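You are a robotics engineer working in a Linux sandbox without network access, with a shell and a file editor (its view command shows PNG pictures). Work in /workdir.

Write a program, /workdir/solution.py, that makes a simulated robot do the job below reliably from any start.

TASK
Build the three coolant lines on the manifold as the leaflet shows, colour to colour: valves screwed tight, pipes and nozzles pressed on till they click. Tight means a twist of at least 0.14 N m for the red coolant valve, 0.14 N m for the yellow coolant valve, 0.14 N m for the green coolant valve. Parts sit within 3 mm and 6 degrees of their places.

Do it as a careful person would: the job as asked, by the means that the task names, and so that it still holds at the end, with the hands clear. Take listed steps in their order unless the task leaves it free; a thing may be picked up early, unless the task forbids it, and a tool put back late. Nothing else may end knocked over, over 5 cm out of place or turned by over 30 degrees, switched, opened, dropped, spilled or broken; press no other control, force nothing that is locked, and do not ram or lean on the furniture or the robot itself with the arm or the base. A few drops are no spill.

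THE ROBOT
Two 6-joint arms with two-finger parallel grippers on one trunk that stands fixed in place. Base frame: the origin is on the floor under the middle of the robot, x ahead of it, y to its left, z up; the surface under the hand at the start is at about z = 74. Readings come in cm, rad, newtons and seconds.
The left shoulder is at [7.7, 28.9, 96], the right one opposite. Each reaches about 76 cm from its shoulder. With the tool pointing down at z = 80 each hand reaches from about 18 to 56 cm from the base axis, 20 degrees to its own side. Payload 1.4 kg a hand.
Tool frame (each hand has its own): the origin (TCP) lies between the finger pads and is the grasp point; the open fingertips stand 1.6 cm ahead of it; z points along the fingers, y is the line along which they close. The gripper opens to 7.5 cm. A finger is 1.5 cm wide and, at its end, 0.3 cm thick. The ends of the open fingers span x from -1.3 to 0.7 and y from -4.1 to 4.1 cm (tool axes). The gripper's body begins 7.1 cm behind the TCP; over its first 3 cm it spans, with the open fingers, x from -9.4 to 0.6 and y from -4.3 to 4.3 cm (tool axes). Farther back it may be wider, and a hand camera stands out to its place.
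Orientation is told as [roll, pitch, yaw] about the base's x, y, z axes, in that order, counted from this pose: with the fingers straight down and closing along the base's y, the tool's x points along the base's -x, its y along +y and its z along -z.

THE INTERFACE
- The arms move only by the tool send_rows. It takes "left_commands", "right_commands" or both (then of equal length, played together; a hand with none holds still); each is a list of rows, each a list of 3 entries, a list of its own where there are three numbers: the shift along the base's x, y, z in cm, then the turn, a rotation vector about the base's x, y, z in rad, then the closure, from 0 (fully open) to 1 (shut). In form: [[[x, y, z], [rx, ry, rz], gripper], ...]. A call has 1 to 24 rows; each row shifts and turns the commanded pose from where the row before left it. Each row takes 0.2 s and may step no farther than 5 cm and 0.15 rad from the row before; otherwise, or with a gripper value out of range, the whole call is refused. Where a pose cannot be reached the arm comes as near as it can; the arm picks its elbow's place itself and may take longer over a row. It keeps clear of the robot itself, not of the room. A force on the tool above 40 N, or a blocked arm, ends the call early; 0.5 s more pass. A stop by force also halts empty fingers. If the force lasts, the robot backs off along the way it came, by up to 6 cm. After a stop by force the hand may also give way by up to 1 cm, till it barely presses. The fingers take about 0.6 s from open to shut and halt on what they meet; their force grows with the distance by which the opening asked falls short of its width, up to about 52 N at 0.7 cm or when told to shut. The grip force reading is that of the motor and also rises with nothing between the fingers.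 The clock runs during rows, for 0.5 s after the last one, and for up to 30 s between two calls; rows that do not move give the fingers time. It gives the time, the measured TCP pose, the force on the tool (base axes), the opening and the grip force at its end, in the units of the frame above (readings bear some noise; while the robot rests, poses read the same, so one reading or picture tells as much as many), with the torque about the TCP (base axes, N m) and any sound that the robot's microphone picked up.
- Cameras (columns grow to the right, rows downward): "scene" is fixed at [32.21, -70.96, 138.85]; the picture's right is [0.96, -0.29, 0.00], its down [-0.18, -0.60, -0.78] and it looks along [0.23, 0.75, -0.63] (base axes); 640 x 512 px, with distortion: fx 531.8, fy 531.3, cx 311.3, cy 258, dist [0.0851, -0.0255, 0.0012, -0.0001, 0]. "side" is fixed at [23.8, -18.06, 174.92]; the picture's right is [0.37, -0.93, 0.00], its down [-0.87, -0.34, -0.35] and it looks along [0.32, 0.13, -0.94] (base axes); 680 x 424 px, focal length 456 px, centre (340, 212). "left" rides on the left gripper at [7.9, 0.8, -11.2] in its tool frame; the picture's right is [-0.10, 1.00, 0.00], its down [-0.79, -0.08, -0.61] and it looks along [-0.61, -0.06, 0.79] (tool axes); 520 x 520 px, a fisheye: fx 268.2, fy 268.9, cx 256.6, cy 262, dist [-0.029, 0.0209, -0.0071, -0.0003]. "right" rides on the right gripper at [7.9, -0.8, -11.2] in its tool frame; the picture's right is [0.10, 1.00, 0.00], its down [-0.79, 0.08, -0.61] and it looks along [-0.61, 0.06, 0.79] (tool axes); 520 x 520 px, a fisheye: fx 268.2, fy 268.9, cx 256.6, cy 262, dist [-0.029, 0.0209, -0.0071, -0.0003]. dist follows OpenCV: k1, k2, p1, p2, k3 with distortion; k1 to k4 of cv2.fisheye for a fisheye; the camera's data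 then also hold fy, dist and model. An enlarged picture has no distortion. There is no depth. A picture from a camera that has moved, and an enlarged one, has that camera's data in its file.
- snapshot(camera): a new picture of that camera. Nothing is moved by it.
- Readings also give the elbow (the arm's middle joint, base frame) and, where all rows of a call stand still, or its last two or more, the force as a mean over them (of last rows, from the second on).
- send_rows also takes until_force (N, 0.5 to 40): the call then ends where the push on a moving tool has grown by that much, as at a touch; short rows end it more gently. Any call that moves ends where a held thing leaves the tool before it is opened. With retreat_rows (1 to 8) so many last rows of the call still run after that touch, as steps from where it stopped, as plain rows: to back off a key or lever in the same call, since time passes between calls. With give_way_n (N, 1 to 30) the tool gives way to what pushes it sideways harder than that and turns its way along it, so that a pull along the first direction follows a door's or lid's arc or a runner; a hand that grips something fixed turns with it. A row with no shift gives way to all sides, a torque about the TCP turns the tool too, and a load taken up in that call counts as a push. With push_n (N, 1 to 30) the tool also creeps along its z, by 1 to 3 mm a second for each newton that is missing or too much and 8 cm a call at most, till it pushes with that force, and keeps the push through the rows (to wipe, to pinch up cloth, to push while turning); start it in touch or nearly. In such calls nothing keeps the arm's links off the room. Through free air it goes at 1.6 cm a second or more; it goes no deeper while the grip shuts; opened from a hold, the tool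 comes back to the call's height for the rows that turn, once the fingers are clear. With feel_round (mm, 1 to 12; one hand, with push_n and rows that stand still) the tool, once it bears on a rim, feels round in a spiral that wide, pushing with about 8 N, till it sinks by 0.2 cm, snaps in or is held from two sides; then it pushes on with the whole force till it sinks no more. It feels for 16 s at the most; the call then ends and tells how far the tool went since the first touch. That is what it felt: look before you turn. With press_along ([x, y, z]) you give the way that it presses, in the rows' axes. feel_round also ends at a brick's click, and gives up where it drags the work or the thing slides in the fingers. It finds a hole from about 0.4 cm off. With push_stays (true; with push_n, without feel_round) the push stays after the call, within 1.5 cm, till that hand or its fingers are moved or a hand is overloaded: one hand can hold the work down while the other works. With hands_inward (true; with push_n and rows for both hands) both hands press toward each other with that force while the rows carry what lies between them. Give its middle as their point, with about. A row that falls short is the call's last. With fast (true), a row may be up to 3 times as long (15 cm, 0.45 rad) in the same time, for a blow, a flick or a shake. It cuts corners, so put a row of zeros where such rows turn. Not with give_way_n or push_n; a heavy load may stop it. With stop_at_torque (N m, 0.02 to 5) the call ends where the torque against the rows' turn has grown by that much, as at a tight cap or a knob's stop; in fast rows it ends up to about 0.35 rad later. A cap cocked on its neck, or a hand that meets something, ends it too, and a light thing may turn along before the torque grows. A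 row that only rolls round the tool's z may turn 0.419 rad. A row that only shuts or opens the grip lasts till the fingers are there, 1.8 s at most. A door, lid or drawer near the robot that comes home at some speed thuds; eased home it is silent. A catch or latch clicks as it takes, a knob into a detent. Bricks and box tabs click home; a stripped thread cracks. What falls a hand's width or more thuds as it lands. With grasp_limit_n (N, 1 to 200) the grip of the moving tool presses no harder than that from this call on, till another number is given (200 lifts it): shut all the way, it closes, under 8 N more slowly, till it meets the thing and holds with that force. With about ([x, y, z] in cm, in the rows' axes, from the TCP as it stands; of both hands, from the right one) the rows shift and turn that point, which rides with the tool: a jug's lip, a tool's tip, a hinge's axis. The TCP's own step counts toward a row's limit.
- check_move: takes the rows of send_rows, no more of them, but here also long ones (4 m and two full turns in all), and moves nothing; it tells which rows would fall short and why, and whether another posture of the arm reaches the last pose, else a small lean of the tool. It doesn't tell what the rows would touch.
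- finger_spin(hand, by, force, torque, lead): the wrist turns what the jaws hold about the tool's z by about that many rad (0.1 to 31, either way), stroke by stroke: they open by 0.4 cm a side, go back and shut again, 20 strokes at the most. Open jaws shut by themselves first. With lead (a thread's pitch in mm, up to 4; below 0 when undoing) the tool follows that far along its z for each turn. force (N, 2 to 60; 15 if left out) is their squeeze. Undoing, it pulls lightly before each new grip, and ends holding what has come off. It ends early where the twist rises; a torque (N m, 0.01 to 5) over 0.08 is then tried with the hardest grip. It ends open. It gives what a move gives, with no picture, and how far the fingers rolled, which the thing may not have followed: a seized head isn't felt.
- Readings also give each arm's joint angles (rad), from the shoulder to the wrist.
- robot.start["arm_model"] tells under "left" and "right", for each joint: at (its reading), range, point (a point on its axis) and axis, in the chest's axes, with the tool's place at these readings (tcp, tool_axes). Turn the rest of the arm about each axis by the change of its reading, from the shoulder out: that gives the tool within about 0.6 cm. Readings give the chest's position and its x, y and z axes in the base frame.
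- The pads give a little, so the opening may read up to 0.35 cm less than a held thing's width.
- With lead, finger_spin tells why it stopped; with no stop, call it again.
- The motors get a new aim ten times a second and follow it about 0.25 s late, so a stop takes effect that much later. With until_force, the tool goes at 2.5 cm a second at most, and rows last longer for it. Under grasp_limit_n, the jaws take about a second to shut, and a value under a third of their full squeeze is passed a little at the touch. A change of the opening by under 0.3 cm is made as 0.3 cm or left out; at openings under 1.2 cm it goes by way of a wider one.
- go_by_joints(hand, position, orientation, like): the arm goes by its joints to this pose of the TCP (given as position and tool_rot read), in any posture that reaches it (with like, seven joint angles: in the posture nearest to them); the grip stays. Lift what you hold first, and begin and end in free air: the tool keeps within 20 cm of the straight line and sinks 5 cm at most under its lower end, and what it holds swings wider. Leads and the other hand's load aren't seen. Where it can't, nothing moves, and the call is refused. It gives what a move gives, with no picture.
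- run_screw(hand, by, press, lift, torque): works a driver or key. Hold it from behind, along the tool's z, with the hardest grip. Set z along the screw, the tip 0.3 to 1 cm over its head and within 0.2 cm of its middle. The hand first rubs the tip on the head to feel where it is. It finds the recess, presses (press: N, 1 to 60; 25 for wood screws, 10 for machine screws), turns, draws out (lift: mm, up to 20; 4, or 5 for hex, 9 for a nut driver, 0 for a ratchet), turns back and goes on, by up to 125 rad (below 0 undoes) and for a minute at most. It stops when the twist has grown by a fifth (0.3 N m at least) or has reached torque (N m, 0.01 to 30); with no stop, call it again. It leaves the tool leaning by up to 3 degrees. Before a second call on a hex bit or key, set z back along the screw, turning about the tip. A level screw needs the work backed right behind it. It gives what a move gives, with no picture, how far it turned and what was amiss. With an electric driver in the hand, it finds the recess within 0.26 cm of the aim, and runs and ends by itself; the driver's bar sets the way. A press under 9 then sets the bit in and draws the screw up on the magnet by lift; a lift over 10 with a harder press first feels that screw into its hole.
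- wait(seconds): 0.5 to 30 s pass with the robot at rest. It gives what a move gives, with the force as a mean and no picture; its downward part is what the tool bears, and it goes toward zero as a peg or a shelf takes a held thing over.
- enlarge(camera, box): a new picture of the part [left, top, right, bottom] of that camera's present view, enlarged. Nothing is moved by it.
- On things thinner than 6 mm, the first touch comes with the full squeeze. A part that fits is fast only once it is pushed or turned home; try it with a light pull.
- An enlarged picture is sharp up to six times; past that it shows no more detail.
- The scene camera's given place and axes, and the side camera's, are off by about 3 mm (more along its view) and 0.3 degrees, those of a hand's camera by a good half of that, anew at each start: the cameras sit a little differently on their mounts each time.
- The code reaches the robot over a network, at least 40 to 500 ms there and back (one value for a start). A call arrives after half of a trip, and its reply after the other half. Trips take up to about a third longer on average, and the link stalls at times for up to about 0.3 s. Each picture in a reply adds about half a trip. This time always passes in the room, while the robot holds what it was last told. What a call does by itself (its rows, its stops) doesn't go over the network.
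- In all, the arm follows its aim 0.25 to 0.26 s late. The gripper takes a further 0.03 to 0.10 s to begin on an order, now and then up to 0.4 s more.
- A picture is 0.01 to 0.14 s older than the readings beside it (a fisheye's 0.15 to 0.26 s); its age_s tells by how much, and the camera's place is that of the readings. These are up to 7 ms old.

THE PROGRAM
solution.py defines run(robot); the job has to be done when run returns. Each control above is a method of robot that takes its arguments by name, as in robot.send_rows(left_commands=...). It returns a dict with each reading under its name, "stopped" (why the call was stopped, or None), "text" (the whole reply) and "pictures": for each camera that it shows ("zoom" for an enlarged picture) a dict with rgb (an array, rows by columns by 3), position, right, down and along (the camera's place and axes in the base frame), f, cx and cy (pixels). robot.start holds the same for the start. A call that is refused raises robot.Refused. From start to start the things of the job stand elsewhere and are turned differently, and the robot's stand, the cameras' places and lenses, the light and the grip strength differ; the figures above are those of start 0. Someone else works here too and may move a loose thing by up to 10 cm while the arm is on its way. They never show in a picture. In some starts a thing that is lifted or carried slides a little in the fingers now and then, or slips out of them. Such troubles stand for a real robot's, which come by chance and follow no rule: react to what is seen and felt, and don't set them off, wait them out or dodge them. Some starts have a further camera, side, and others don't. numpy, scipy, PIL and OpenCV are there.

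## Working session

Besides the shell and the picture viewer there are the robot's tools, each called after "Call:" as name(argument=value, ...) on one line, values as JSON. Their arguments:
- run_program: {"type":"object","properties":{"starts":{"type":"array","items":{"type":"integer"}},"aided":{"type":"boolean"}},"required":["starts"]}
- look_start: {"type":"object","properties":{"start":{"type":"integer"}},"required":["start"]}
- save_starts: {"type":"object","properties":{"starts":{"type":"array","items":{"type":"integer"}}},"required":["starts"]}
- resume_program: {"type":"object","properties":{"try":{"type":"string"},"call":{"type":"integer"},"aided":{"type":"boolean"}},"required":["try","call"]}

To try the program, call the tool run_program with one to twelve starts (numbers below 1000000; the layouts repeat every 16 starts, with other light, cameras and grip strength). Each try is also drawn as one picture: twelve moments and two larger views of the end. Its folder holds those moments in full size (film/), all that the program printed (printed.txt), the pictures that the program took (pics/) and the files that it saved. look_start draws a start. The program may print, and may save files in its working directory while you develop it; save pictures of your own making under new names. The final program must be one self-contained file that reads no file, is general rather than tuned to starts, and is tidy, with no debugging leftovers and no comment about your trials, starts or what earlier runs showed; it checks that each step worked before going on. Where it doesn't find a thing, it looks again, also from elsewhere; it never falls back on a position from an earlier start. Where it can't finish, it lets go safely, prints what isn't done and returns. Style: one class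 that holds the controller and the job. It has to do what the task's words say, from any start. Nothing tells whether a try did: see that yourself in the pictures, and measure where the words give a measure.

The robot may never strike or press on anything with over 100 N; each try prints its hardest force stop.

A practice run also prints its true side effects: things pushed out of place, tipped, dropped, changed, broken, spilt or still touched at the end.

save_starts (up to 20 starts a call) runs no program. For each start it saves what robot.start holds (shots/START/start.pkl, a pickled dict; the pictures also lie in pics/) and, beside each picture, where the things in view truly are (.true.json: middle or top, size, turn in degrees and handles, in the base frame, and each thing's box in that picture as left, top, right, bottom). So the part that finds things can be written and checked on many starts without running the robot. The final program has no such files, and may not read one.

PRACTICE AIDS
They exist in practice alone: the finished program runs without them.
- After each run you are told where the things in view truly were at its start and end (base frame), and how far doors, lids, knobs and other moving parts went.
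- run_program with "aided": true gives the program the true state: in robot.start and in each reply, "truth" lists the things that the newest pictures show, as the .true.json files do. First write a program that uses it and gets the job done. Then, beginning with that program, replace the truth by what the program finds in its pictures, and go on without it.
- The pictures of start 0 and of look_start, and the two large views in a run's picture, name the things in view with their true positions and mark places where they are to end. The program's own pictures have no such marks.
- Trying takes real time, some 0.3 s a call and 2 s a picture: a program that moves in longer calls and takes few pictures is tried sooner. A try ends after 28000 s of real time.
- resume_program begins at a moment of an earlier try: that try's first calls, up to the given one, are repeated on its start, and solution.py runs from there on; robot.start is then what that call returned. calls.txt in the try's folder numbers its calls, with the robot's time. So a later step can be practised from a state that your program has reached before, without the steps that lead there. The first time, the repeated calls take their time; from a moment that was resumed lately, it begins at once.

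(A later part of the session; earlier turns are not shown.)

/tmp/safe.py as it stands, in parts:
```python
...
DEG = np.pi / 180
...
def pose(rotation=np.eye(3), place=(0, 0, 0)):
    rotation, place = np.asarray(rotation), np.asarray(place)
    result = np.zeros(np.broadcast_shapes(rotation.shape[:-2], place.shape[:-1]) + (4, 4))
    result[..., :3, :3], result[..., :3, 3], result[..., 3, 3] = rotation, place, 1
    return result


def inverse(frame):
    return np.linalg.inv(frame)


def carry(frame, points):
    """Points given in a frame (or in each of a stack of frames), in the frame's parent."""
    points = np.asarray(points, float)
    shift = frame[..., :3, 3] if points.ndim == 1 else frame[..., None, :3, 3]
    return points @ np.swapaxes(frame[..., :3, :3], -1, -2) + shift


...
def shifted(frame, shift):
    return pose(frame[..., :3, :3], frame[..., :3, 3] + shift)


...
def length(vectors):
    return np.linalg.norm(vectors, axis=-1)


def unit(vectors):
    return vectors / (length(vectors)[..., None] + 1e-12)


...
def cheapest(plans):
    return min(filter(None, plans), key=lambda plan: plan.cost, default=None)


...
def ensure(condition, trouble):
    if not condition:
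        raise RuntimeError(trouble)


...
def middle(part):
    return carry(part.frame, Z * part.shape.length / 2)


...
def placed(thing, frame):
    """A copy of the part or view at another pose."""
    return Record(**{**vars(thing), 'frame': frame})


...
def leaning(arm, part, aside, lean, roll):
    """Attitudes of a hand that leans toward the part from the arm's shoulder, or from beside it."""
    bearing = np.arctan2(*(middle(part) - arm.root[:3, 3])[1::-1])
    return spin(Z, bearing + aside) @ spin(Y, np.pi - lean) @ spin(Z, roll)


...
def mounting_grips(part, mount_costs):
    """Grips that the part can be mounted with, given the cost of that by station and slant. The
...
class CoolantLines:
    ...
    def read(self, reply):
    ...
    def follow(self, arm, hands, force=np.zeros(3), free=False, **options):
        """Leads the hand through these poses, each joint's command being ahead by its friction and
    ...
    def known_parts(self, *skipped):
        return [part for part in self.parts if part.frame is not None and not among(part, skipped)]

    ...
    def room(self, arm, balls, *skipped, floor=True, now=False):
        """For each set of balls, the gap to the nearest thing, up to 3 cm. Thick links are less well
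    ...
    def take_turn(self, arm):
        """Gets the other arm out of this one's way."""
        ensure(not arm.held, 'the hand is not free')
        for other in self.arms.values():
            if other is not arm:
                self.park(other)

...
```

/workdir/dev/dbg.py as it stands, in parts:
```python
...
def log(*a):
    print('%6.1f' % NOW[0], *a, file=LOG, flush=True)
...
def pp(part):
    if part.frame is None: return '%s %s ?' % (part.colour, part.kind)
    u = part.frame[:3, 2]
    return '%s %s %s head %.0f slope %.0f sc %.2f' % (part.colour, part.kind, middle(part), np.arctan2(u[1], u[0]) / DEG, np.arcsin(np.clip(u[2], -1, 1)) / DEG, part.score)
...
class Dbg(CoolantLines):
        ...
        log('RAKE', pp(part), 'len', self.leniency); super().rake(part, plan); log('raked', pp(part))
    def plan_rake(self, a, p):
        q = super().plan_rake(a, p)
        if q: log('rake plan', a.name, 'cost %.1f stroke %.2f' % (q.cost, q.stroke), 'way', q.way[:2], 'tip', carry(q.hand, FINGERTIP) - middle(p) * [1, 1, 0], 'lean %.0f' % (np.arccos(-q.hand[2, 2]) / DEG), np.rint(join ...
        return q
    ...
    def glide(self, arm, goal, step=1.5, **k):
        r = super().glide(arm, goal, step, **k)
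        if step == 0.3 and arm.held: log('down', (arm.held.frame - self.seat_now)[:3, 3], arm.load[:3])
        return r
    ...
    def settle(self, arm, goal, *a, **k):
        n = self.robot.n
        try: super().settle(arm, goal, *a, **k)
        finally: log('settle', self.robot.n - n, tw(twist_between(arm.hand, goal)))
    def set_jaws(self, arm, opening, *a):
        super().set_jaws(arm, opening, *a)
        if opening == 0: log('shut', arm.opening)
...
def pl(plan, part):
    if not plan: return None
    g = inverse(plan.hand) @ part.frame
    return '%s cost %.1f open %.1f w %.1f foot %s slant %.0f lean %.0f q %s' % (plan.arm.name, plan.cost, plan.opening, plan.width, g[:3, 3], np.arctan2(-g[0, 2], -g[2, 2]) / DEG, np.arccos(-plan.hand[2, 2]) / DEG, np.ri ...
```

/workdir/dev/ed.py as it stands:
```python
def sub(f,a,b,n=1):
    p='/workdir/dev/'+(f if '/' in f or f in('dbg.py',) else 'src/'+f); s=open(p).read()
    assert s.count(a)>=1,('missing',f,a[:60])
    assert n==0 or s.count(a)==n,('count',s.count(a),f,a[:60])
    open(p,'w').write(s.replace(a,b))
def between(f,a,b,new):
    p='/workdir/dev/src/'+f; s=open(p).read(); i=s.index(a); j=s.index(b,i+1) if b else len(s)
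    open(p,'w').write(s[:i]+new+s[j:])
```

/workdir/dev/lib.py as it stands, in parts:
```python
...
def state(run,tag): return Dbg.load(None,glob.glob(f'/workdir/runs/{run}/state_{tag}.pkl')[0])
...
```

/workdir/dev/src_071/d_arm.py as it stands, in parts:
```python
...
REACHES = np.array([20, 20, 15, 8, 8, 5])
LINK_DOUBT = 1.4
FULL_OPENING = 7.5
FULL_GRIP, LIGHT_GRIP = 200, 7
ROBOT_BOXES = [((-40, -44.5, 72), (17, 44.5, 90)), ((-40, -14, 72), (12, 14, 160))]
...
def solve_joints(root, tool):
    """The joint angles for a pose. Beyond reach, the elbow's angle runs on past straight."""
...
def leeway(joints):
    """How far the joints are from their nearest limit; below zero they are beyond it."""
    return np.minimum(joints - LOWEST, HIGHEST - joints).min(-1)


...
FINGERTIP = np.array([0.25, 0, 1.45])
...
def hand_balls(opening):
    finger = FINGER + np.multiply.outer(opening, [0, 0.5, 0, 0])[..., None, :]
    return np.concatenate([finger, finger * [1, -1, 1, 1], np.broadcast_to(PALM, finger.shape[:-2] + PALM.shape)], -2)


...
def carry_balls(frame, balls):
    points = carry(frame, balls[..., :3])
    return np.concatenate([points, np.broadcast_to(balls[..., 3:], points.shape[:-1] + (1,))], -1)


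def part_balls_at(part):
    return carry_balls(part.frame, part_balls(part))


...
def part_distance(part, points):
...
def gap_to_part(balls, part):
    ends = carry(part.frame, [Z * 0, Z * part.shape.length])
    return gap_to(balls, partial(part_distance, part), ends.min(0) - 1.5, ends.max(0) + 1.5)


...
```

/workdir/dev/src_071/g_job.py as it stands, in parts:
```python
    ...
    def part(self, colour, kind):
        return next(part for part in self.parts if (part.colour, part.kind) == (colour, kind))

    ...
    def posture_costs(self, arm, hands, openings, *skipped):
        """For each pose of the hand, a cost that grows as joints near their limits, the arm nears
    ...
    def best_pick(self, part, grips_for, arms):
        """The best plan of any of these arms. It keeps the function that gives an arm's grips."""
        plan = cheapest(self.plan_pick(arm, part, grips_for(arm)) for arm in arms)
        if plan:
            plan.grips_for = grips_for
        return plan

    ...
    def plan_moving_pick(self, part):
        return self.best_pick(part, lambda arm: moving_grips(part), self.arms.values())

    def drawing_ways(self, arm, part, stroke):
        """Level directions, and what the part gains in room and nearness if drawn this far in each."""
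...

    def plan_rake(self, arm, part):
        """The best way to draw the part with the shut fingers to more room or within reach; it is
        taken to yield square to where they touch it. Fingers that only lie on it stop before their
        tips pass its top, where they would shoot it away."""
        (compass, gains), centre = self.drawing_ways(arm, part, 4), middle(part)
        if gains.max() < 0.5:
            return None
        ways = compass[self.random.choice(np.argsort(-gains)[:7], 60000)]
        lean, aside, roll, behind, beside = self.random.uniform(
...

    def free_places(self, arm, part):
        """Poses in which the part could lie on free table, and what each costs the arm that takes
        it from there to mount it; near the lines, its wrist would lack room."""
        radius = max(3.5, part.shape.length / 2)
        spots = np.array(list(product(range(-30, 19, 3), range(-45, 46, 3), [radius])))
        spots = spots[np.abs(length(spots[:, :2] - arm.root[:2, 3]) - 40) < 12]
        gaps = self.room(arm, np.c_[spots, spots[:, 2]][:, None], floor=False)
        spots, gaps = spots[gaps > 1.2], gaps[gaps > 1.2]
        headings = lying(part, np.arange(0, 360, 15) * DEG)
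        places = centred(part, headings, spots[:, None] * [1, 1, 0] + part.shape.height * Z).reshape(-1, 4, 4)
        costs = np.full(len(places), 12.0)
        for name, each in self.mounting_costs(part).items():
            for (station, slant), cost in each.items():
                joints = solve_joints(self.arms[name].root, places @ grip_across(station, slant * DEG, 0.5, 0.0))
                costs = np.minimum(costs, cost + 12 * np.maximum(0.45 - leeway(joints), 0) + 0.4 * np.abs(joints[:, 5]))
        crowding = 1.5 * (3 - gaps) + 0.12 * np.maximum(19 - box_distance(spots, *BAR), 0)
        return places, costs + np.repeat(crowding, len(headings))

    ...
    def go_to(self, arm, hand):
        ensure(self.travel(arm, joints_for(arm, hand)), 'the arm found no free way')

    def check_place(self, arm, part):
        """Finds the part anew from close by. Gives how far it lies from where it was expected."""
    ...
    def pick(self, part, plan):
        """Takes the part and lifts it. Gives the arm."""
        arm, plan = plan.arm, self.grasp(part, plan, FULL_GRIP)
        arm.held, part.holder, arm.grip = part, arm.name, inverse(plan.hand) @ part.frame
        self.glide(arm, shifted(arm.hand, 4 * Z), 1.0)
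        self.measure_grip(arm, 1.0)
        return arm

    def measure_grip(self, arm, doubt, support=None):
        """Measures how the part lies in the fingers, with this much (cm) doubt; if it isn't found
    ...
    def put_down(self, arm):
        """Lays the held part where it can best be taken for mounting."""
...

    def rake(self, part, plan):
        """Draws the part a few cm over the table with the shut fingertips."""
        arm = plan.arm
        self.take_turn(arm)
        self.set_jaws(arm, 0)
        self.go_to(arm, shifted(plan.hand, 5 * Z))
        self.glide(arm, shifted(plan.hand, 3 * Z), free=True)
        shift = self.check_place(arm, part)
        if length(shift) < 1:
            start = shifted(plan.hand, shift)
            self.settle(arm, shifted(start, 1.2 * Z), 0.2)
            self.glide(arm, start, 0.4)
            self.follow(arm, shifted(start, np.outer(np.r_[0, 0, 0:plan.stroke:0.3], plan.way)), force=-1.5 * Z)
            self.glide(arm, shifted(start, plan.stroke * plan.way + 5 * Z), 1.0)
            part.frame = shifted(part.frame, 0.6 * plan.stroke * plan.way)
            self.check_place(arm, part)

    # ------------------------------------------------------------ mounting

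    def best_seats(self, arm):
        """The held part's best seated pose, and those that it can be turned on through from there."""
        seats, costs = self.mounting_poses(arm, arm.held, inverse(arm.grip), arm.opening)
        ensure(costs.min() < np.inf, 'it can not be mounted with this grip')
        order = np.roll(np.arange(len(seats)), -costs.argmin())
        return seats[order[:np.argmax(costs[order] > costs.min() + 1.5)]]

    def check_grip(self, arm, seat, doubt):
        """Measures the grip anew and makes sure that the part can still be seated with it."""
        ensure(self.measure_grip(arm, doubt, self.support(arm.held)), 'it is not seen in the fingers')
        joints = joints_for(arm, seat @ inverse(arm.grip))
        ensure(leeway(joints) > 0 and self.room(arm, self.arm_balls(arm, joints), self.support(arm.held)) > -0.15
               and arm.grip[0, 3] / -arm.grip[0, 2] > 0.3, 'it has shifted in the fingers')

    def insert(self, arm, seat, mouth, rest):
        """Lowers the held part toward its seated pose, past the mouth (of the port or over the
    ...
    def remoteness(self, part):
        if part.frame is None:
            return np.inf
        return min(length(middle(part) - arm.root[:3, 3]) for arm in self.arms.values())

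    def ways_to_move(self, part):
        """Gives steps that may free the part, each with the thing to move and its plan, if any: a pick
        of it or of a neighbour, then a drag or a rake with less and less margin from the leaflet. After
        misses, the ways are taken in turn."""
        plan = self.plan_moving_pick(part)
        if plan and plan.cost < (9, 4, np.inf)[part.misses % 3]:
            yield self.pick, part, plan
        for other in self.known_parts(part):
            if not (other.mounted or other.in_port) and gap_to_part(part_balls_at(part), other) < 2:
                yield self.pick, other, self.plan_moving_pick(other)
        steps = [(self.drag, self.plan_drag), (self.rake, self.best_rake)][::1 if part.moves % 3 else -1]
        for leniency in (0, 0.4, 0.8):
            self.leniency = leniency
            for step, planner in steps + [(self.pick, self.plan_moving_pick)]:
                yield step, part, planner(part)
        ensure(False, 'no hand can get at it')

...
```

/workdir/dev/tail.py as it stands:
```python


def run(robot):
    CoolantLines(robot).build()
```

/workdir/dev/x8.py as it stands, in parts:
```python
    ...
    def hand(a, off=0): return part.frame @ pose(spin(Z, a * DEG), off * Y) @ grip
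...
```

View /workdir/dev/a.png

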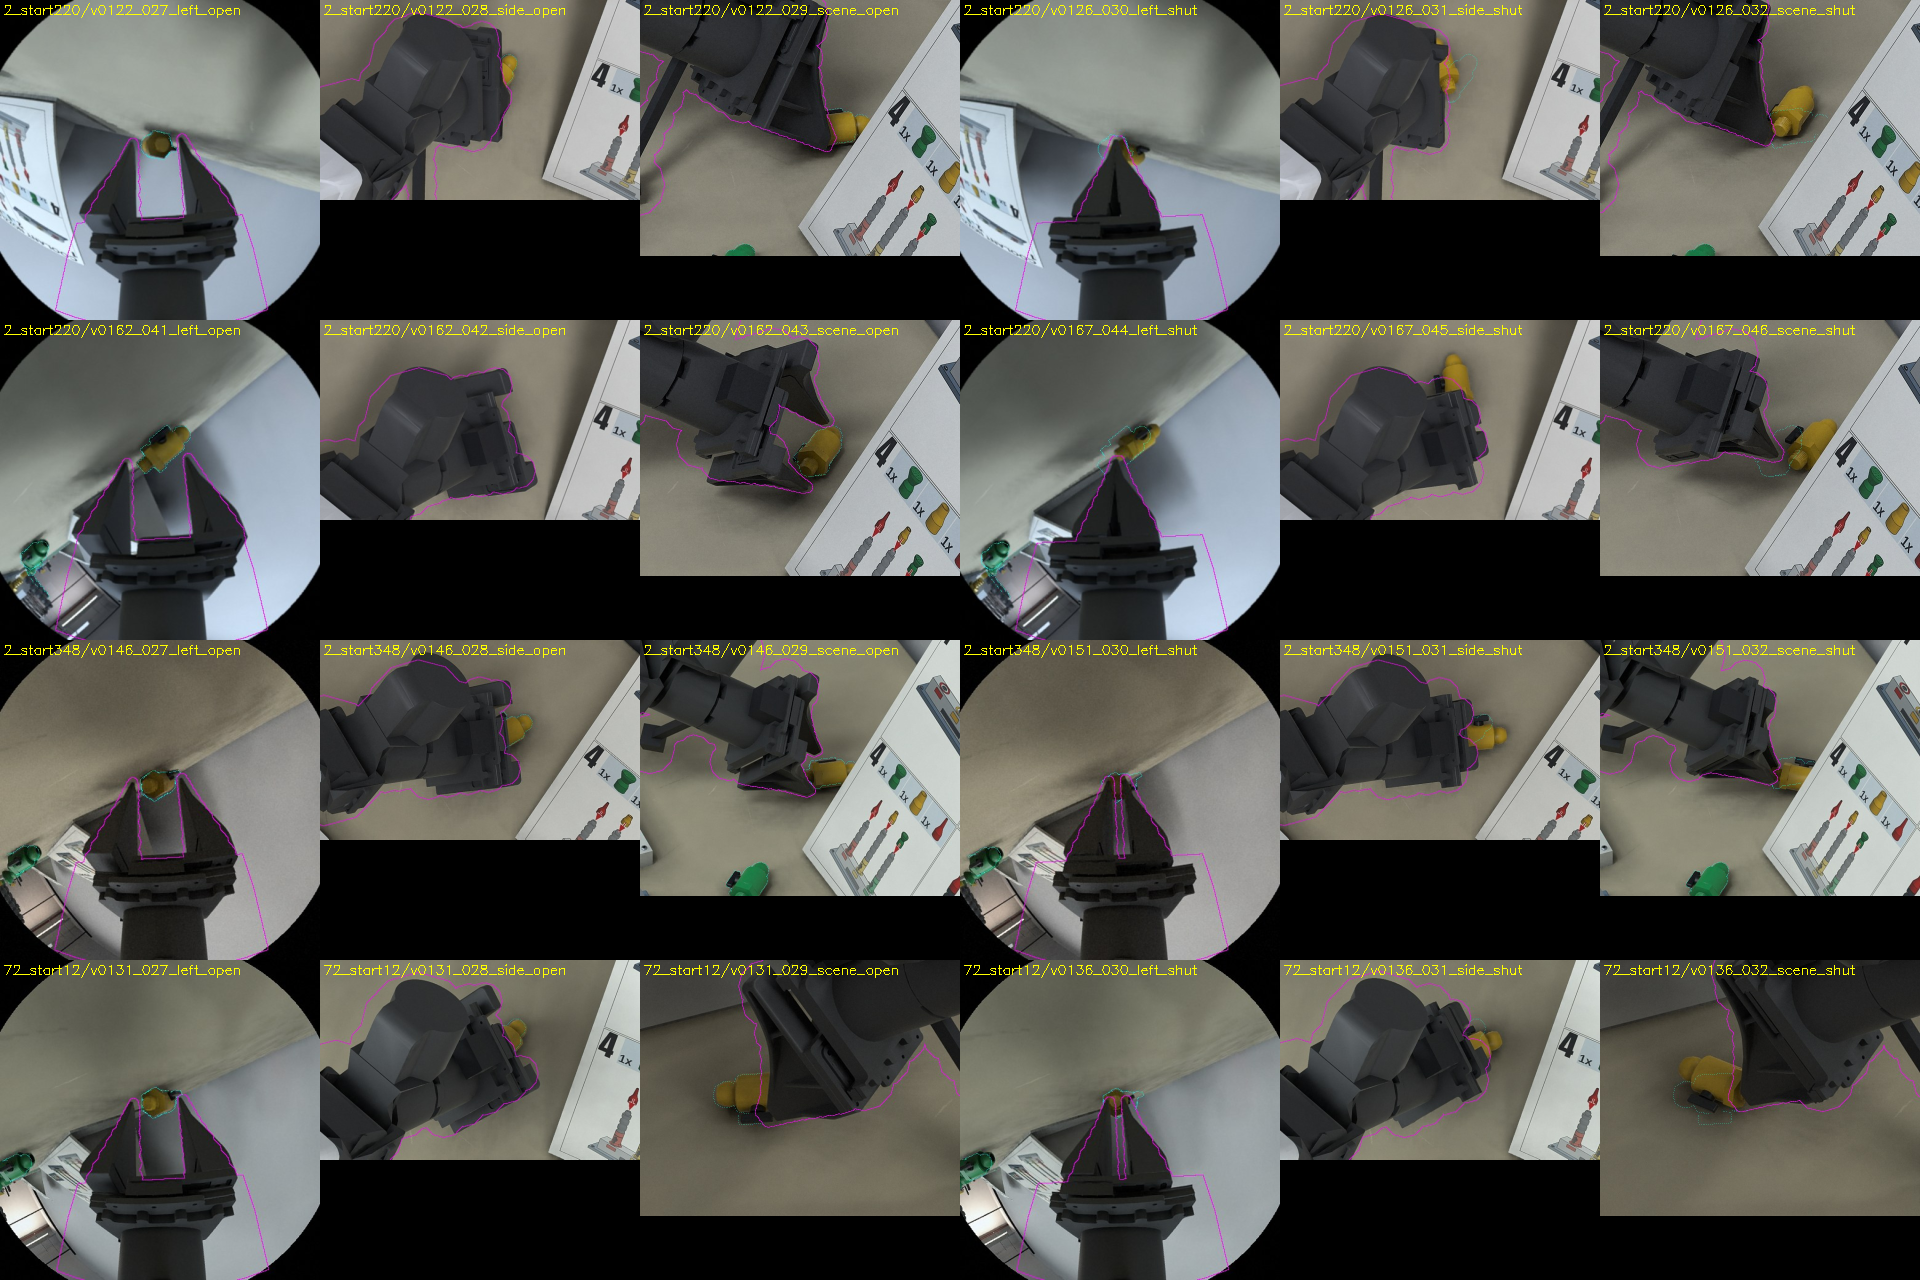

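```bash
cd /workdir/dev; cat > /tmp/e.py <<'E'
exec(open('/workdir/dev/ed.py').read())
between('g_job.py', '    def plan_rake(self', '    def free_places(self', '''    def plan_rake(self, arm, part, pipe=None):
        """The best way to draw the part to more room or within reach, with the shut fingers or with
        a pipe that has this pose in the hand. The part is taken to yield square to the touch. Fingers
        that only lie on it stop before their tips pass its top, where they would shoot it away."""
        (compass, gains), centre = self.drawing_ways(arm, part, 4), middle(part)
        if gains.max() < 0.5:
            return None
        prong, tip, spare = (part_balls_at(pipe), pipe.frame[:3, 3], 0.6) if pipe else (hand_balls(0), FINGERTIP, 0)
        ways, opening = compass[self.random.choice(np.argsort(-gains)[:7], 60000)], 2.4 * bool(pipe)
        lean, aside, roll, behind, beside = self.random.uniform(
            [0, -0.9, spare - 2, 0.5 + 3 * spare, -3],
            [1.35 + spare / 2, 0.9, 2 - spare, 2 + 3 * spare + part.shape.length / 2, 3], (len(ways), 5)).T
        tips = centre - ways * behind[:, None] + np.cross(Z, ways) * beside[:, None]
        rotations = leaning(arm, part, aside, lean, roll)
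        hands = pose(rotations, tips + 3 * Z - rotations @ tip)
        downward = rotations[:, 2] @ unit(tip) < -spare
        kept = np.flatnonzero(downward & (leeway(solve_joints(arm.root, shifted(hands, -1.5 * Z))) > 0))[:3000]
        if not len(kept):
            return None
        hands, ways = hands[kept], ways[kept]
        for _ in range(6):
            balls = carry_balls(hands, prong)
            hands[:, 2, 3] -= np.minimum(gap_to_part(balls, part) - spare,
                                         np.min(balls[..., 2] - balls[..., 3], 1) - 0.3 + spare / 2)
        balls = carry_balls(shifted(hands, (1.5 + spare) * ways), prong)
        depths = balls[..., 3] - part_distance(part, balls[..., :3].reshape(-1, 3)).reshape(len(balls), -1)
        bites, touch = depths.max(1), balls[np.arange(len(balls)), depths.argmax(1), :3]
        yields = np.argmin([part_distance(part, touch - bites[:, None] * ways + 0.3 * way) for way in compass], 0)
        overhangs = carry(hands, tip) - centre
        strokes = np.clip(-1.6 * np.sum(overhangs * ways, 1) + 5 * (overhangs[:, 2] < 0.4), 0.5, 5)
        costs = (self.posture_costs(arm, hands, opening, part) + 1.2 * np.abs(np.cross(touch - centre, ways)[:, 2])
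                 - (1 + 0.5 * gains[yields]) * strokes * np.sqrt(np.clip(bites, 0, 0.8)))
        for i in np.argsort(costs)[:60]:
            path = shifted(hands[i], np.array([0 * Z, 2 * ways[i], 4 * ways[i], 2 * Z, 5 * Z]))
            if (costs[i] < np.inf and bites[i] > 0.15 and self.posture_costs(arm, path, opening, part).max() < np.inf
                    and self.room(arm, carry_balls(path, prong), part, floor=False).min() > 0.15):
                return Record(arm=arm, hand=hands[i], way=ways[i], stroke=strokes[i], cost=costs[i])
        return None

    def best_rake(self, part):
        return cheapest(self.plan_rake(arm, part) for arm in self.arms.values())

    def plan_hook(self, part):
        """The best pick of a loose pipe by its top, for raking the part with its foot."""
        plans = []
        for pipe, arm in product(self.known_parts(part), self.arms.values()):
            if pipe.kind == 'pipe' and not pipe.mounted:
                costs = {(pipe.shape.length - 1.85, slant): slant / 30 for slant in (45, 55, 65, 75)}
                plan = self.best_pick(pipe, lambda arm, pipe=pipe, costs=costs: mounting_grips(pipe, costs), [arm])
                rake = plan and self.plan_rake(arm, part, placed(pipe, inverse(plan.hand) @ pipe.frame))
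                if rake:
                    plan.pipe, plan.cost = pipe, plan.cost + 0.3 * rake.cost
                    plans.append(plan)
        return cheapest(plans)

''')
between('g_job.py', '    def rake(self', '    # ------------------------------------------------------------ mounting', '''    def rake(self, part, plan):
        """Draws the part a few cm over the table with the shut fingertips or the pipe that they hold."""
        arm, pipe, slide = plan.arm, plan.arm.held, 0
        if not pipe:
            self.take_turn(arm)
            self.set_jaws(arm, 0)
        self.go_to(arm, shifted(plan.hand, 5 * Z))
        self.glide(arm, shifted(plan.hand, 3 * Z), free=True)
        if pipe:
            grip = arm.grip
            ensure(self.measure_grip(arm, 0.8), 'the pipe to rake it with is not seen in the fingers')
            slide = plan.hand[:3, :3] @ (arm.grip - grip)[:3, 3]
        shift = self.check_place(arm, part) - slide
        if length(shift) < 1:
            start = shifted(plan.hand, shift)
            self.settle(arm, shifted(start, 1.2 * Z), 0.2)
            self.glide(arm, start, 0.4)
            self.follow(arm, shifted(start, np.outer(np.r_[0, 0, 0:plan.stroke:0.3], plan.way)),
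                        force=-1.5 * Z * (not pipe))
            self.glide(arm, shifted(start, plan.stroke * plan.way + 5 * Z), 1.0)
            part.frame = shifted(part.frame, 0.6 * plan.stroke * plan.way)
            self.check_place(arm, part)

    def hook(self, part, plan):
        """Takes a pipe for more reach, rakes the part nearer with it and lays it down again."""
        arm = self.pick(plan.pipe, plan)
        for _ in range(5):
            rake = self.plan_rake(arm, part, placed(arm.held, arm.grip))
            if not rake or self.remoteness(part) < FAR - 4 and self.plan_moving_pick(part):
                break
            self.rake(part, rake)
        self.put_down(arm)

''')
sub('g_job.py', '''        for leniency in (0, 0.4, 0.8):
            self.leniency = leniency
            for step, planner in steps + [(self.pick, self.plan_moving_pick)]:''', '''        steps.insert(0 if self.remoteness(part) > FAR else 2, (self.hook, self.plan_hook))
        for leniency in (0, 0.4, 0.8):
            self.leniency = leniency
            for step, planner in steps + [(self.pick, self.plan_moving_pick)]:''')
sub('d_arm.py', "LINK_DOUBT = 1.4\n", "LINK_DOUBT = 1.4\nFAR = 69\n")
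sub('dbg.py', '''    def plan_rake(self, a, p):
        q = super().plan_rake(a, p)
        if q: log('rake plan', a.name, 'cost %.1f stroke %.2f' % (q.cost, q.stroke), 'way', q.way[:2], 'tip', carry(q.hand, FINGERTIP) - middle(p) * [1, 1, 0],''', '''    def hook(self, part, plan):
        log('HOOK', pp(part), 'with', pp(plan.pipe)); super().hook(part, plan); log('hooked', pp(part))
    def plan_rake(self, a, p, pipe=None):
        q = super().plan_rake(a, p, pipe)
        if q: log('rake plan', a.name, pipe and (pipe.colour, 'tilt %.0f' % (np.arccos((q.hand @ pipe.frame)[2, 2]) / DEG)), 'cost %.1f stroke %.2f' % (q.cost, q.stroke), 'way', q.way[:2], 'tip', carry(q.hand, pipe.frame[:3, 3] if pipe else FINGERTIP) - middle(p) * [1, 1, 0],''')
E
python3 /tmp/e.py; awk 'length>120' src/*.py; cat > t49.py <<'E'
exec(open('/workdir/dev/lib.py').read())
for run in ('072_start348', '072_start359', '072_start349', '070_start243'):
    job = state(run, '01'); v = max(job.known_parts(), key=job.remoteness); print('==', run, pp(v), job.remoteness(v))
    for clear in (0, 1):
        if clear:
            for p in job.known_parts(v):
                if p.kind != 'pipe': p.frame = None
        t = time.process_time(); plan = job.plan_hook(v); print(plan and plan.pipe.colour, plan and pl(plan, plan.pipe), '%.1fs' % (time.process_time() - t))
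E
python3 t49.py
```

```text
== 072_start348 yellow valve [26.11 20.95  1.66] head -10 slope 0 sc 0.89 75.90820879471482
   0.0 rake plan left ('yellow', 'tilt 33') cost -22.3 stroke 5.00 way [-0.87 -0.5 ] tip [3.72 2.08 1.62] lean 88 [ -4.  79.  53. -36.  48.  30.]
yellow left cost -3.7 open 4.1 w 2.3 foot [10.48  0.    3.01] slant 75 lean 75 q [-52.  78.  39.  -9.  -5.  -5.] 0.6s
   0.0 rake plan right ('yellow', 'tilt 41') cost 7.8 stroke 4.57 way [-0.26 -0.97] tip [-1.9   3.46  2.61] lean 85 [ 34.  82.  42. -30.  -8.  -8.]
   0.0 rake plan left ('yellow', 'tilt 30') cost -21.9 stroke 5.00 way [-0.97  0.26] tip [ 4.73 -1.18  1.73] lean 83 [-10.  82.  40. -22.  -9. -34.]
yellow left cost -3.6 open 4.1 w 2.3 foot [10.48  0.    3.01] slant 75 lean 75 q [-52.  78.  39.  -9.  -5.  -5.] 0.6s
== 072_start359 yellow valve [28.89 31.12  1.43] head -103 slope 1 sc 0.91 76.51999594990633
   0.0 rake plan left ('yellow', 'tilt 52') cost -22.0 stroke 5.00 way [-0.97  0.26] tip [ 4.69 -1.02  1.38] lean 83 [  1.  77.  58. -36.  56.  64.]
yellow left cost -3.8 open 4.1 w 2.3 foot [10.48  0.    3.01] slant 75 lean 75 q [-52.  72.  48. -20.   2.   2.] 0.6s
   0.0 rake plan left ('yellow', 'tilt 52') cost -22.1 stroke 5.00 way [-0.97 -0.26] tip [3.79 0.69 2.06] lean 83 [  3.  76.  60. -43.  -4. -52.]
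yellow left cost -3.8 open 4.1 w 2.3 foot [10.48  0.    3.01] slant 75 lean 75 q [-52.  72.  48. -20.   2.   2.] 0.5s
== 072_start349 yellow valve [27.87 29.3   1.34] head 86 slope 0 sc 0.85 75.32008852196043
   0.0 rake plan left ('yellow', 'tilt 17') cost -22.2 stroke 5.00 way [-0.97  0.26] tip [ 3.14 -0.91  1.79] lean 90 [ -1.  78.  52. -41.  21.  -9.]
yellow left cost -3.8 open 4.1 w 2.3 foot [10.48  0.    3.01] slant 75 lean 75 q [-52.  77.  41. -13.  -3.  -3.] 0.7s
   0.0 rake plan left ('yellow', 'tilt 39') cost -22.2 stroke 5.00 way [-0.87 -0.5 ] tip [3.24 1.95 1.74] lean 86 [ -8.  73.  66. -46.  15.  37.]
yellow left cost -3.8 open 4.1 w 2.3 foot [10.48  0.    3.01] slant 75 lean 75 q [-52.  77.  41. -13.  -3.  -3.] 0.6s
== 070_start243 green valve [28.38 28.04  1.35] head -131 slope 1 sc 0.91 70.93046121747385
   0.0 rake plan right ('red', 'tilt 21') cost -13.8 stroke 5.00 way [-0.71 -0.71] tip [4.24 3.82 0.83] lean 75 [  2.  81.  44. -15.  29.   2.]
   0.0 rake plan right ('green', 'tilt 30') cost -20.5 stroke 5.00 way [-0.71 -0.71] tip [3.63 3.3  1.82] lean 71 [ 2. 70. 55. -8. 41. 35.]
   0.0 rake plan right ('yellow', 'tilt 26') cost -19.2 stroke 5.00 way [-0.97 -0.26] tip [4.83 1.08 1.85] lean 68 [ 2. 70. 49. -1. 30.  0.]
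green right cost -4.3 open 4.1 w 2.3 foot [6.26 0.   6.46] slant 45 lean 45 q [ -85.   18.  122.   48.  -44. -100.] 1.4s
   0.0 rake plan right ('red', 'tilt 17') cost -15.1 stroke 5.00 way [-0.71 -0.71] tip [4.2  2.24 1.36] lean 72 [ 2. 86. 27.  3. 41. 14.]
   0.0 rake plan right ('green', 'tilt 40') cost -19.0 stroke 5.00 way [-0.71 -0.71] tip [3.48 3.38 1.56] lean 72 [  7.  81.  39.  -5.  33. -23.]
   0.0 rake plan right ('yellow', 'tilt 38') cost -19.2 stroke 5.00 way [-0.71 -0.71] tip [4.33 3.11 0.88] lean 73 [  6.  74.  50. -12.  30. -21.]
yellow right cost -3.9 open 4.1 w 2.3 foot [ 7.67 -0.    7.87] slant 45 lean 45 q [-36.  11. 126.  51.  45.  97.] 1.2s
```

```bash
cd /workdir/dev; ls; ls src; wc -l src/*.py; diff -rq src src_071; ls /workdir/runs | tail -20
```

```text
a.png
b.pkl
b.png
bundle.py
cam.py
dbg.py
e1.py
e2.py
e3.py
ed.py
err.py
exp.py
fits.pkl
fix.py
good_037.py
hv.py
kin.py
lg.sh
lib.py
m0.png
m1.png
m2.png
m3.png
mk.sh
mo.py
mont.py
o.py
solution_063.py
solution_071.py
src
src_037
src_046
src_049
src_055
src_059
src_063
src_071
src_old
t1.py
t10.py
t11.py
t12.py
t13.py
t14.py
t15.py
t16.py
t17.py
t18.py
t19.py
t2.py
t20.py
t21.py
t22.py
t23.py
t24.py
t25.py
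t26.py
t27.py
t28.py
t29.py
t3.py
t30.py
t31.py
t32.py
t33.py
t34.py
t35.py
t36.py
t37.py
t38.py
t39.py
t4.py
t40.py
t41.py
t42.py
t43.py
t44.py
t45.py
t46.py
t47.py
t48.py
t49.py
t5.py
t6.py
t7.py
t8.py
t9.py
tail.py
vat.py
x1.py
x10.py
x11.py
x12.py
x13.py
x2.py
x20.py
x21.py
x22.py
x23.py
x24.py
x25.py
x26.py
x27.py
x28.py
x29.py
x3.py
x30.py
x31.py
x32.py
x33.py
x34.py
x35.py
x36.py
x37.py
x38.py
x39.py
x4.py
x40.py
x41.py
x42.py
x43.py
x44.py
x5.py
x6.py
x7.py
x8.py
x9.py
xc.py
a_geo.py
b_models.py
c_vision.py
d_arm.py
e_grips.py
f_job.py
g_job.py
   122 src/a_geo.py
   115 src/b_models.py
   498 src/c_vision.py
   227 src/d_arm.py
   106 src/e_grips.py
   518 src/f_job.py
   682 src/g_job.py
  2268 total
Files src/d_arm.py and src_071/d_arm.py differ
Files src/g_job.py and src_071/g_job.py differ
070_start291
070_start323
071_start348
071_start349
071_start350
071_start351
071_start352
071_start353
071_start354
071_start355
071_start356
071_start357
071_start358
071_start359
072_start12
072_start172
072_start220
072_start348
072_start349
072_start359
```

```bash
cd /workdir/dev; diff -u src_071 src -r | head -400; cat mk.sh; cat x44.py
```

```text
diff -u -r src_071/d_arm.py src/d_arm.py
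--- src_071/d_arm.py	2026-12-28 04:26:08.965591471 +0000
+++ src/d_arm.py	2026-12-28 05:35:05.278593388 +0000
@@ -15,6 +15,7 @@
 PLAY = np.array([0.16, 0.05, 0.05, 0.06, 0.1, 0.08]) * DEG
 REACHES = np.array([20, 20, 15, 8, 8, 5])
 LINK_DOUBT = 1.4
+FAR = 69
 FULL_OPENING = 7.5
 FULL_GRIP, LIGHT_GRIP = 200, 7
 ROBOT_BOXES = [((-40, -44.5, 72), (17, 44.5, 90)), ((-40, -14, 72), (12, 14, 160))]
diff -u -r src_071/g_job.py src/g_job.py
--- src_071/g_job.py	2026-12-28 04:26:08.965706558 +0000
+++ src/g_job.py	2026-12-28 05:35:05.277407210 +0000
@@ -149,43 +149,61 @@
                     merits.append(gain - costs[-2] - 0.3 * costs.max() - 10 * length(bend))
         return goals[np.argmax(merits)]
 
-    def plan_rake(self, arm, part):
-        """The best way to draw the part with the shut fingers to more room or within reach; it is
-        taken to yield square to where they touch it. Fingers that only lie on it stop before their
-        tips pass its top, where they would shoot it away."""
+    def plan_rake(self, arm, part, pipe=None):
+        """The best way to draw the part to more room or within reach, with the shut fingers or with
+        a pipe that has this pose in the hand. The part is taken to yield square to the touch. Fingers
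+        that only lie on it stop before their tips pass its top, where they would shoot it away."""
         (compass, gains), centre = self.drawing_ways(arm, part, 4), middle(part)
         if gains.max() < 0.5:
             return None
-        ways = compass[self.random.choice(np.argsort(-gains)[:7], 60000)]
+        prong, tip, spare = (part_balls_at(pipe), pipe.frame[:3, 3], 0.6) if pipe else (hand_balls(0), FINGERTIP, 0)
+        ways, opening = compass[self.random.choice(np.argsort(-gains)[:7], 60000)], 2.4 * bool(pipe)
         lean, aside, roll, behind, beside = self.random.uniform(
-            [0, -0.9, -2, 0.5, -3], [1.35, 0.9, 2, 2 + part.shape.length / 2, 3], (len(ways), 5)).T
+            [0, -0.9, spare - 2, 0.5 + 3 * spare, -3],
+            [1.35 + spare / 2, 0.9, 2 - spare, 2 + 3 * spare + part.shape.length / 2, 3], (len(ways), 5)).T
         tips = centre - ways * behind[:, None] + np.cross(Z, ways) * beside[:, None]
         rotations = leaning(arm, part, aside, lean, roll)
-        hands = pose(rotations, tips + 3 * Z - rotations @ FINGERTIP)
-        kept = np.flatnonzero(leeway(solve_joints(arm.root, shifted(hands, -1.5 * Z))) > 0)[:3000]
+        hands = pose(rotations, tips + 3 * Z - rotations @ tip)
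+        downward = rotations[:, 2] @ unit(tip) < -spare
+        kept = np.flatnonzero(downward & (leeway(solve_joints(arm.root, shifted(hands, -1.5 * Z))) > 0))[:3000]
         if not len(kept):
             return None
         hands, ways = hands[kept], ways[kept]
         for _ in range(6):
-            balls = carry_balls(hands, hand_balls(0))
-            hands[:, 2, 3] -= np.minimum(gap_to_part(balls, part), np.min(balls[..., 2] - balls[..., 3], 1) - 0.3)
-        balls = carry_balls(shifted(hands, 1.5 * ways), hand_balls(0))
+            balls = carry_balls(hands, prong)
+            hands[:, 2, 3] -= np.minimum(gap_to_part(balls, part) - spare,
+                                         np.min(balls[..., 2] - balls[..., 3], 1) - 0.3 + spare / 2)
+        balls = carry_balls(shifted(hands, (1.5 + spare) * ways), prong)
         depths = balls[..., 3] - part_distance(part, balls[..., :3].reshape(-1, 3)).reshape(len(balls), -1)
         bites, touch = depths.max(1), balls[np.arange(len(balls)), depths.argmax(1), :3]
         yields = np.argmin([part_distance(part, touch - bites[:, None] * ways + 0.3 * way) for way in compass], 0)
-        overhangs = carry(hands, FINGERTIP) - centre
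+        overhangs = carry(hands, tip) - centre
         strokes = np.clip(-1.6 * np.sum(overhangs * ways, 1) + 5 * (overhangs[:, 2] < 0.4), 0.5, 5)
-        costs = (self.posture_costs(arm, hands, 0, part) + 1.2 * np.abs(np.cross(touch - centre, ways)[:, 2])
+        costs = (self.posture_costs(arm, hands, opening, part) + 1.2 * np.abs(np.cross(touch - centre, ways)[:, 2])
                  - (1 + 0.5 * gains[yields]) * strokes * np.sqrt(np.clip(bites, 0, 0.8)))
         for i in np.argsort(costs)[:60]:
-            path = shifted(hands[i], np.array([2 * ways[i], 4 * ways[i], 2 * Z, 5 * Z]))
-            if costs[i] < np.inf and bites[i] > 0.15 and self.posture_costs(arm, path, 0, part).max() < np.inf:
+            path = shifted(hands[i], np.array([0 * Z, 2 * ways[i], 4 * ways[i], 2 * Z, 5 * Z]))
+            if (costs[i] < np.inf and bites[i] > 0.15 and self.posture_costs(arm, path, opening, part).max() < np.inf
+                    and self.room(arm, carry_balls(path, prong), part, floor=False).min() > 0.15):
                 return Record(arm=arm, hand=hands[i], way=ways[i], stroke=strokes[i], cost=costs[i])
         return None
 
     def best_rake(self, part):
         return cheapest(self.plan_rake(arm, part) for arm in self.arms.values())
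 
+    def plan_hook(self, part):
+        """The best pick of a loose pipe by its top, for raking the part with its foot."""
+        plans = []
+        for pipe, arm in product(self.known_parts(part), self.arms.values()):
+            if pipe.kind == 'pipe' and not pipe.mounted:
+                costs = {(pipe.shape.length - 1.85, slant): slant / 30 for slant in (45, 55, 65, 75)}
+                plan = self.best_pick(pipe, lambda arm, pipe=pipe, costs=costs: mounting_grips(pipe, costs), [arm])
+                rake = plan and self.plan_rake(arm, part, placed(pipe, inverse(plan.hand) @ pipe.frame))
+                if rake:
+                    plan.pipe, plan.cost = pipe, plan.cost + 0.3 * rake.cost
+                    plans.append(plan)
+        return cheapest(plans)
+
     def free_places(self, arm, part):
         """Poses in which the part could lie on free table, and what each costs the arm that takes
         it from there to mount it; near the lines, its wrist would lack room."""
@@ -354,22 +372,38 @@
         self.check_place(arm, part)
 
     def rake(self, part, plan):
-        """Draws the part a few cm over the table with the shut fingertips."""
-        arm = plan.arm
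-        self.take_turn(arm)
-        self.set_jaws(arm, 0)
+        """Draws the part a few cm over the table with the shut fingertips or the pipe that they hold."""
+        arm, pipe, slide = plan.arm, plan.arm.held, 0
+        if not pipe:
+            self.take_turn(arm)
+            self.set_jaws(arm, 0)
         self.go_to(arm, shifted(plan.hand, 5 * Z))
         self.glide(arm, shifted(plan.hand, 3 * Z), free=True)
-        shift = self.check_place(arm, part)
+        if pipe:
+            grip = arm.grip
+            ensure(self.measure_grip(arm, 0.8), 'the pipe to rake it with is not seen in the fingers')
+            slide = plan.hand[:3, :3] @ (arm.grip - grip)[:3, 3]
+        shift = self.check_place(arm, part) - slide
         if length(shift) < 1:
             start = shifted(plan.hand, shift)
             self.settle(arm, shifted(start, 1.2 * Z), 0.2)
             self.glide(arm, start, 0.4)
-            self.follow(arm, shifted(start, np.outer(np.r_[0, 0, 0:plan.stroke:0.3], plan.way)), force=-1.5 * Z)
+            self.follow(arm, shifted(start, np.outer(np.r_[0, 0, 0:plan.stroke:0.3], plan.way)),
+                        force=-1.5 * Z * (not pipe))
             self.glide(arm, shifted(start, plan.stroke * plan.way + 5 * Z), 1.0)
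             part.frame = shifted(part.frame, 0.6 * plan.stroke * plan.way)
             self.check_place(arm, part)
 
+    def hook(self, part, plan):
+        """Takes a pipe for more reach, rakes the part nearer with it and lays it down again."""
+        arm = self.pick(plan.pipe, plan)
+        for _ in range(5):
+            rake = self.plan_rake(arm, part, placed(arm.held, arm.grip))
+            if not rake or self.remoteness(part) < FAR - 4 and self.plan_moving_pick(part):
+                break
+            self.rake(part, rake)
+        self.put_down(arm)
+
     # ------------------------------------------------------------ mounting
 
     def best_seats(self, arm):
@@ -564,6 +598,7 @@
             if not (other.mounted or other.in_port) and gap_to_part(part_balls_at(part), other) < 2:
                 yield self.pick, other, self.plan_moving_pick(other)
         steps = [(self.drag, self.plan_drag), (self.rake, self.best_rake)][::1 if part.moves % 3 else -1]
+        steps.insert(0 if self.remoteness(part) > FAR else 2, (self.hook, self.plan_hook))
         for leniency in (0, 0.4, 0.8):
             self.leniency = leniency
             for step, planner in steps + [(self.pick, self.plan_moving_pick)]:
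#!/bin/bash
# builds solution.py from src plus the given dev files (none: the production program)
cd /workdir/dev; if [ $# = 0 ]; then cat src/*.py tail.py > ../solution.py; else cat src/*.py dbg.py "$@" > ../solution.py; fi; python3 -m py_compile ../solution.py; rm -rf ../__pycache__
class Dbg2(Dbg):
    def close_in(self, arm, hand, way, force):
        self.settle(arm, shifted(hand, 2.6 * way), 0.15)
        for height in (0.5, 0, 0):
            self.glide(arm, shifted(hand, height * way), 0.7); log('closing', height, tw(twist_between(hand, arm.hand)), arm.load[:3])
        b = carry_balls(hand, hand_balls(arm.opening)); low = b[:, 2] - b[:, 3]; log('lowest finger %.2f palm %.2f' % (low[:-len(PALM)].min(), low[-len(PALM):].min()), 'jaw roll %.0f' % (np.arcsin(hand[2, 1]) / DEG))
        far = force < 20 or np.arccos(-hand[2, 2]) > 45 * DEG
        if far:
            for v in [self.picture(arm.name)] + self.close_views(self.fixed_cameras, hand[:3, 3], 7): shot(v, self, 'open')
        self.set_jaws(arm, 0, force)
        if far:
            for v in [self.picture(arm.name)] + self.close_views(self.fixed_cameras, hand[:3, 3], 7): shot(v, self, 'shut')
@guarded
def run(robot):
    job = Dbg2(robot); job.prepare(); log('leaflet', job.leaflet[:3, 3], np.arctan2(job.leaflet[1,0], job.leaflet[0,0])/DEG)
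    part = max(job.known_parts(), key=job.remoteness)
    for k in range(2):
        if not part.handy: job.attempt(job.handy_pick, part)
    job.clear_hands()
```

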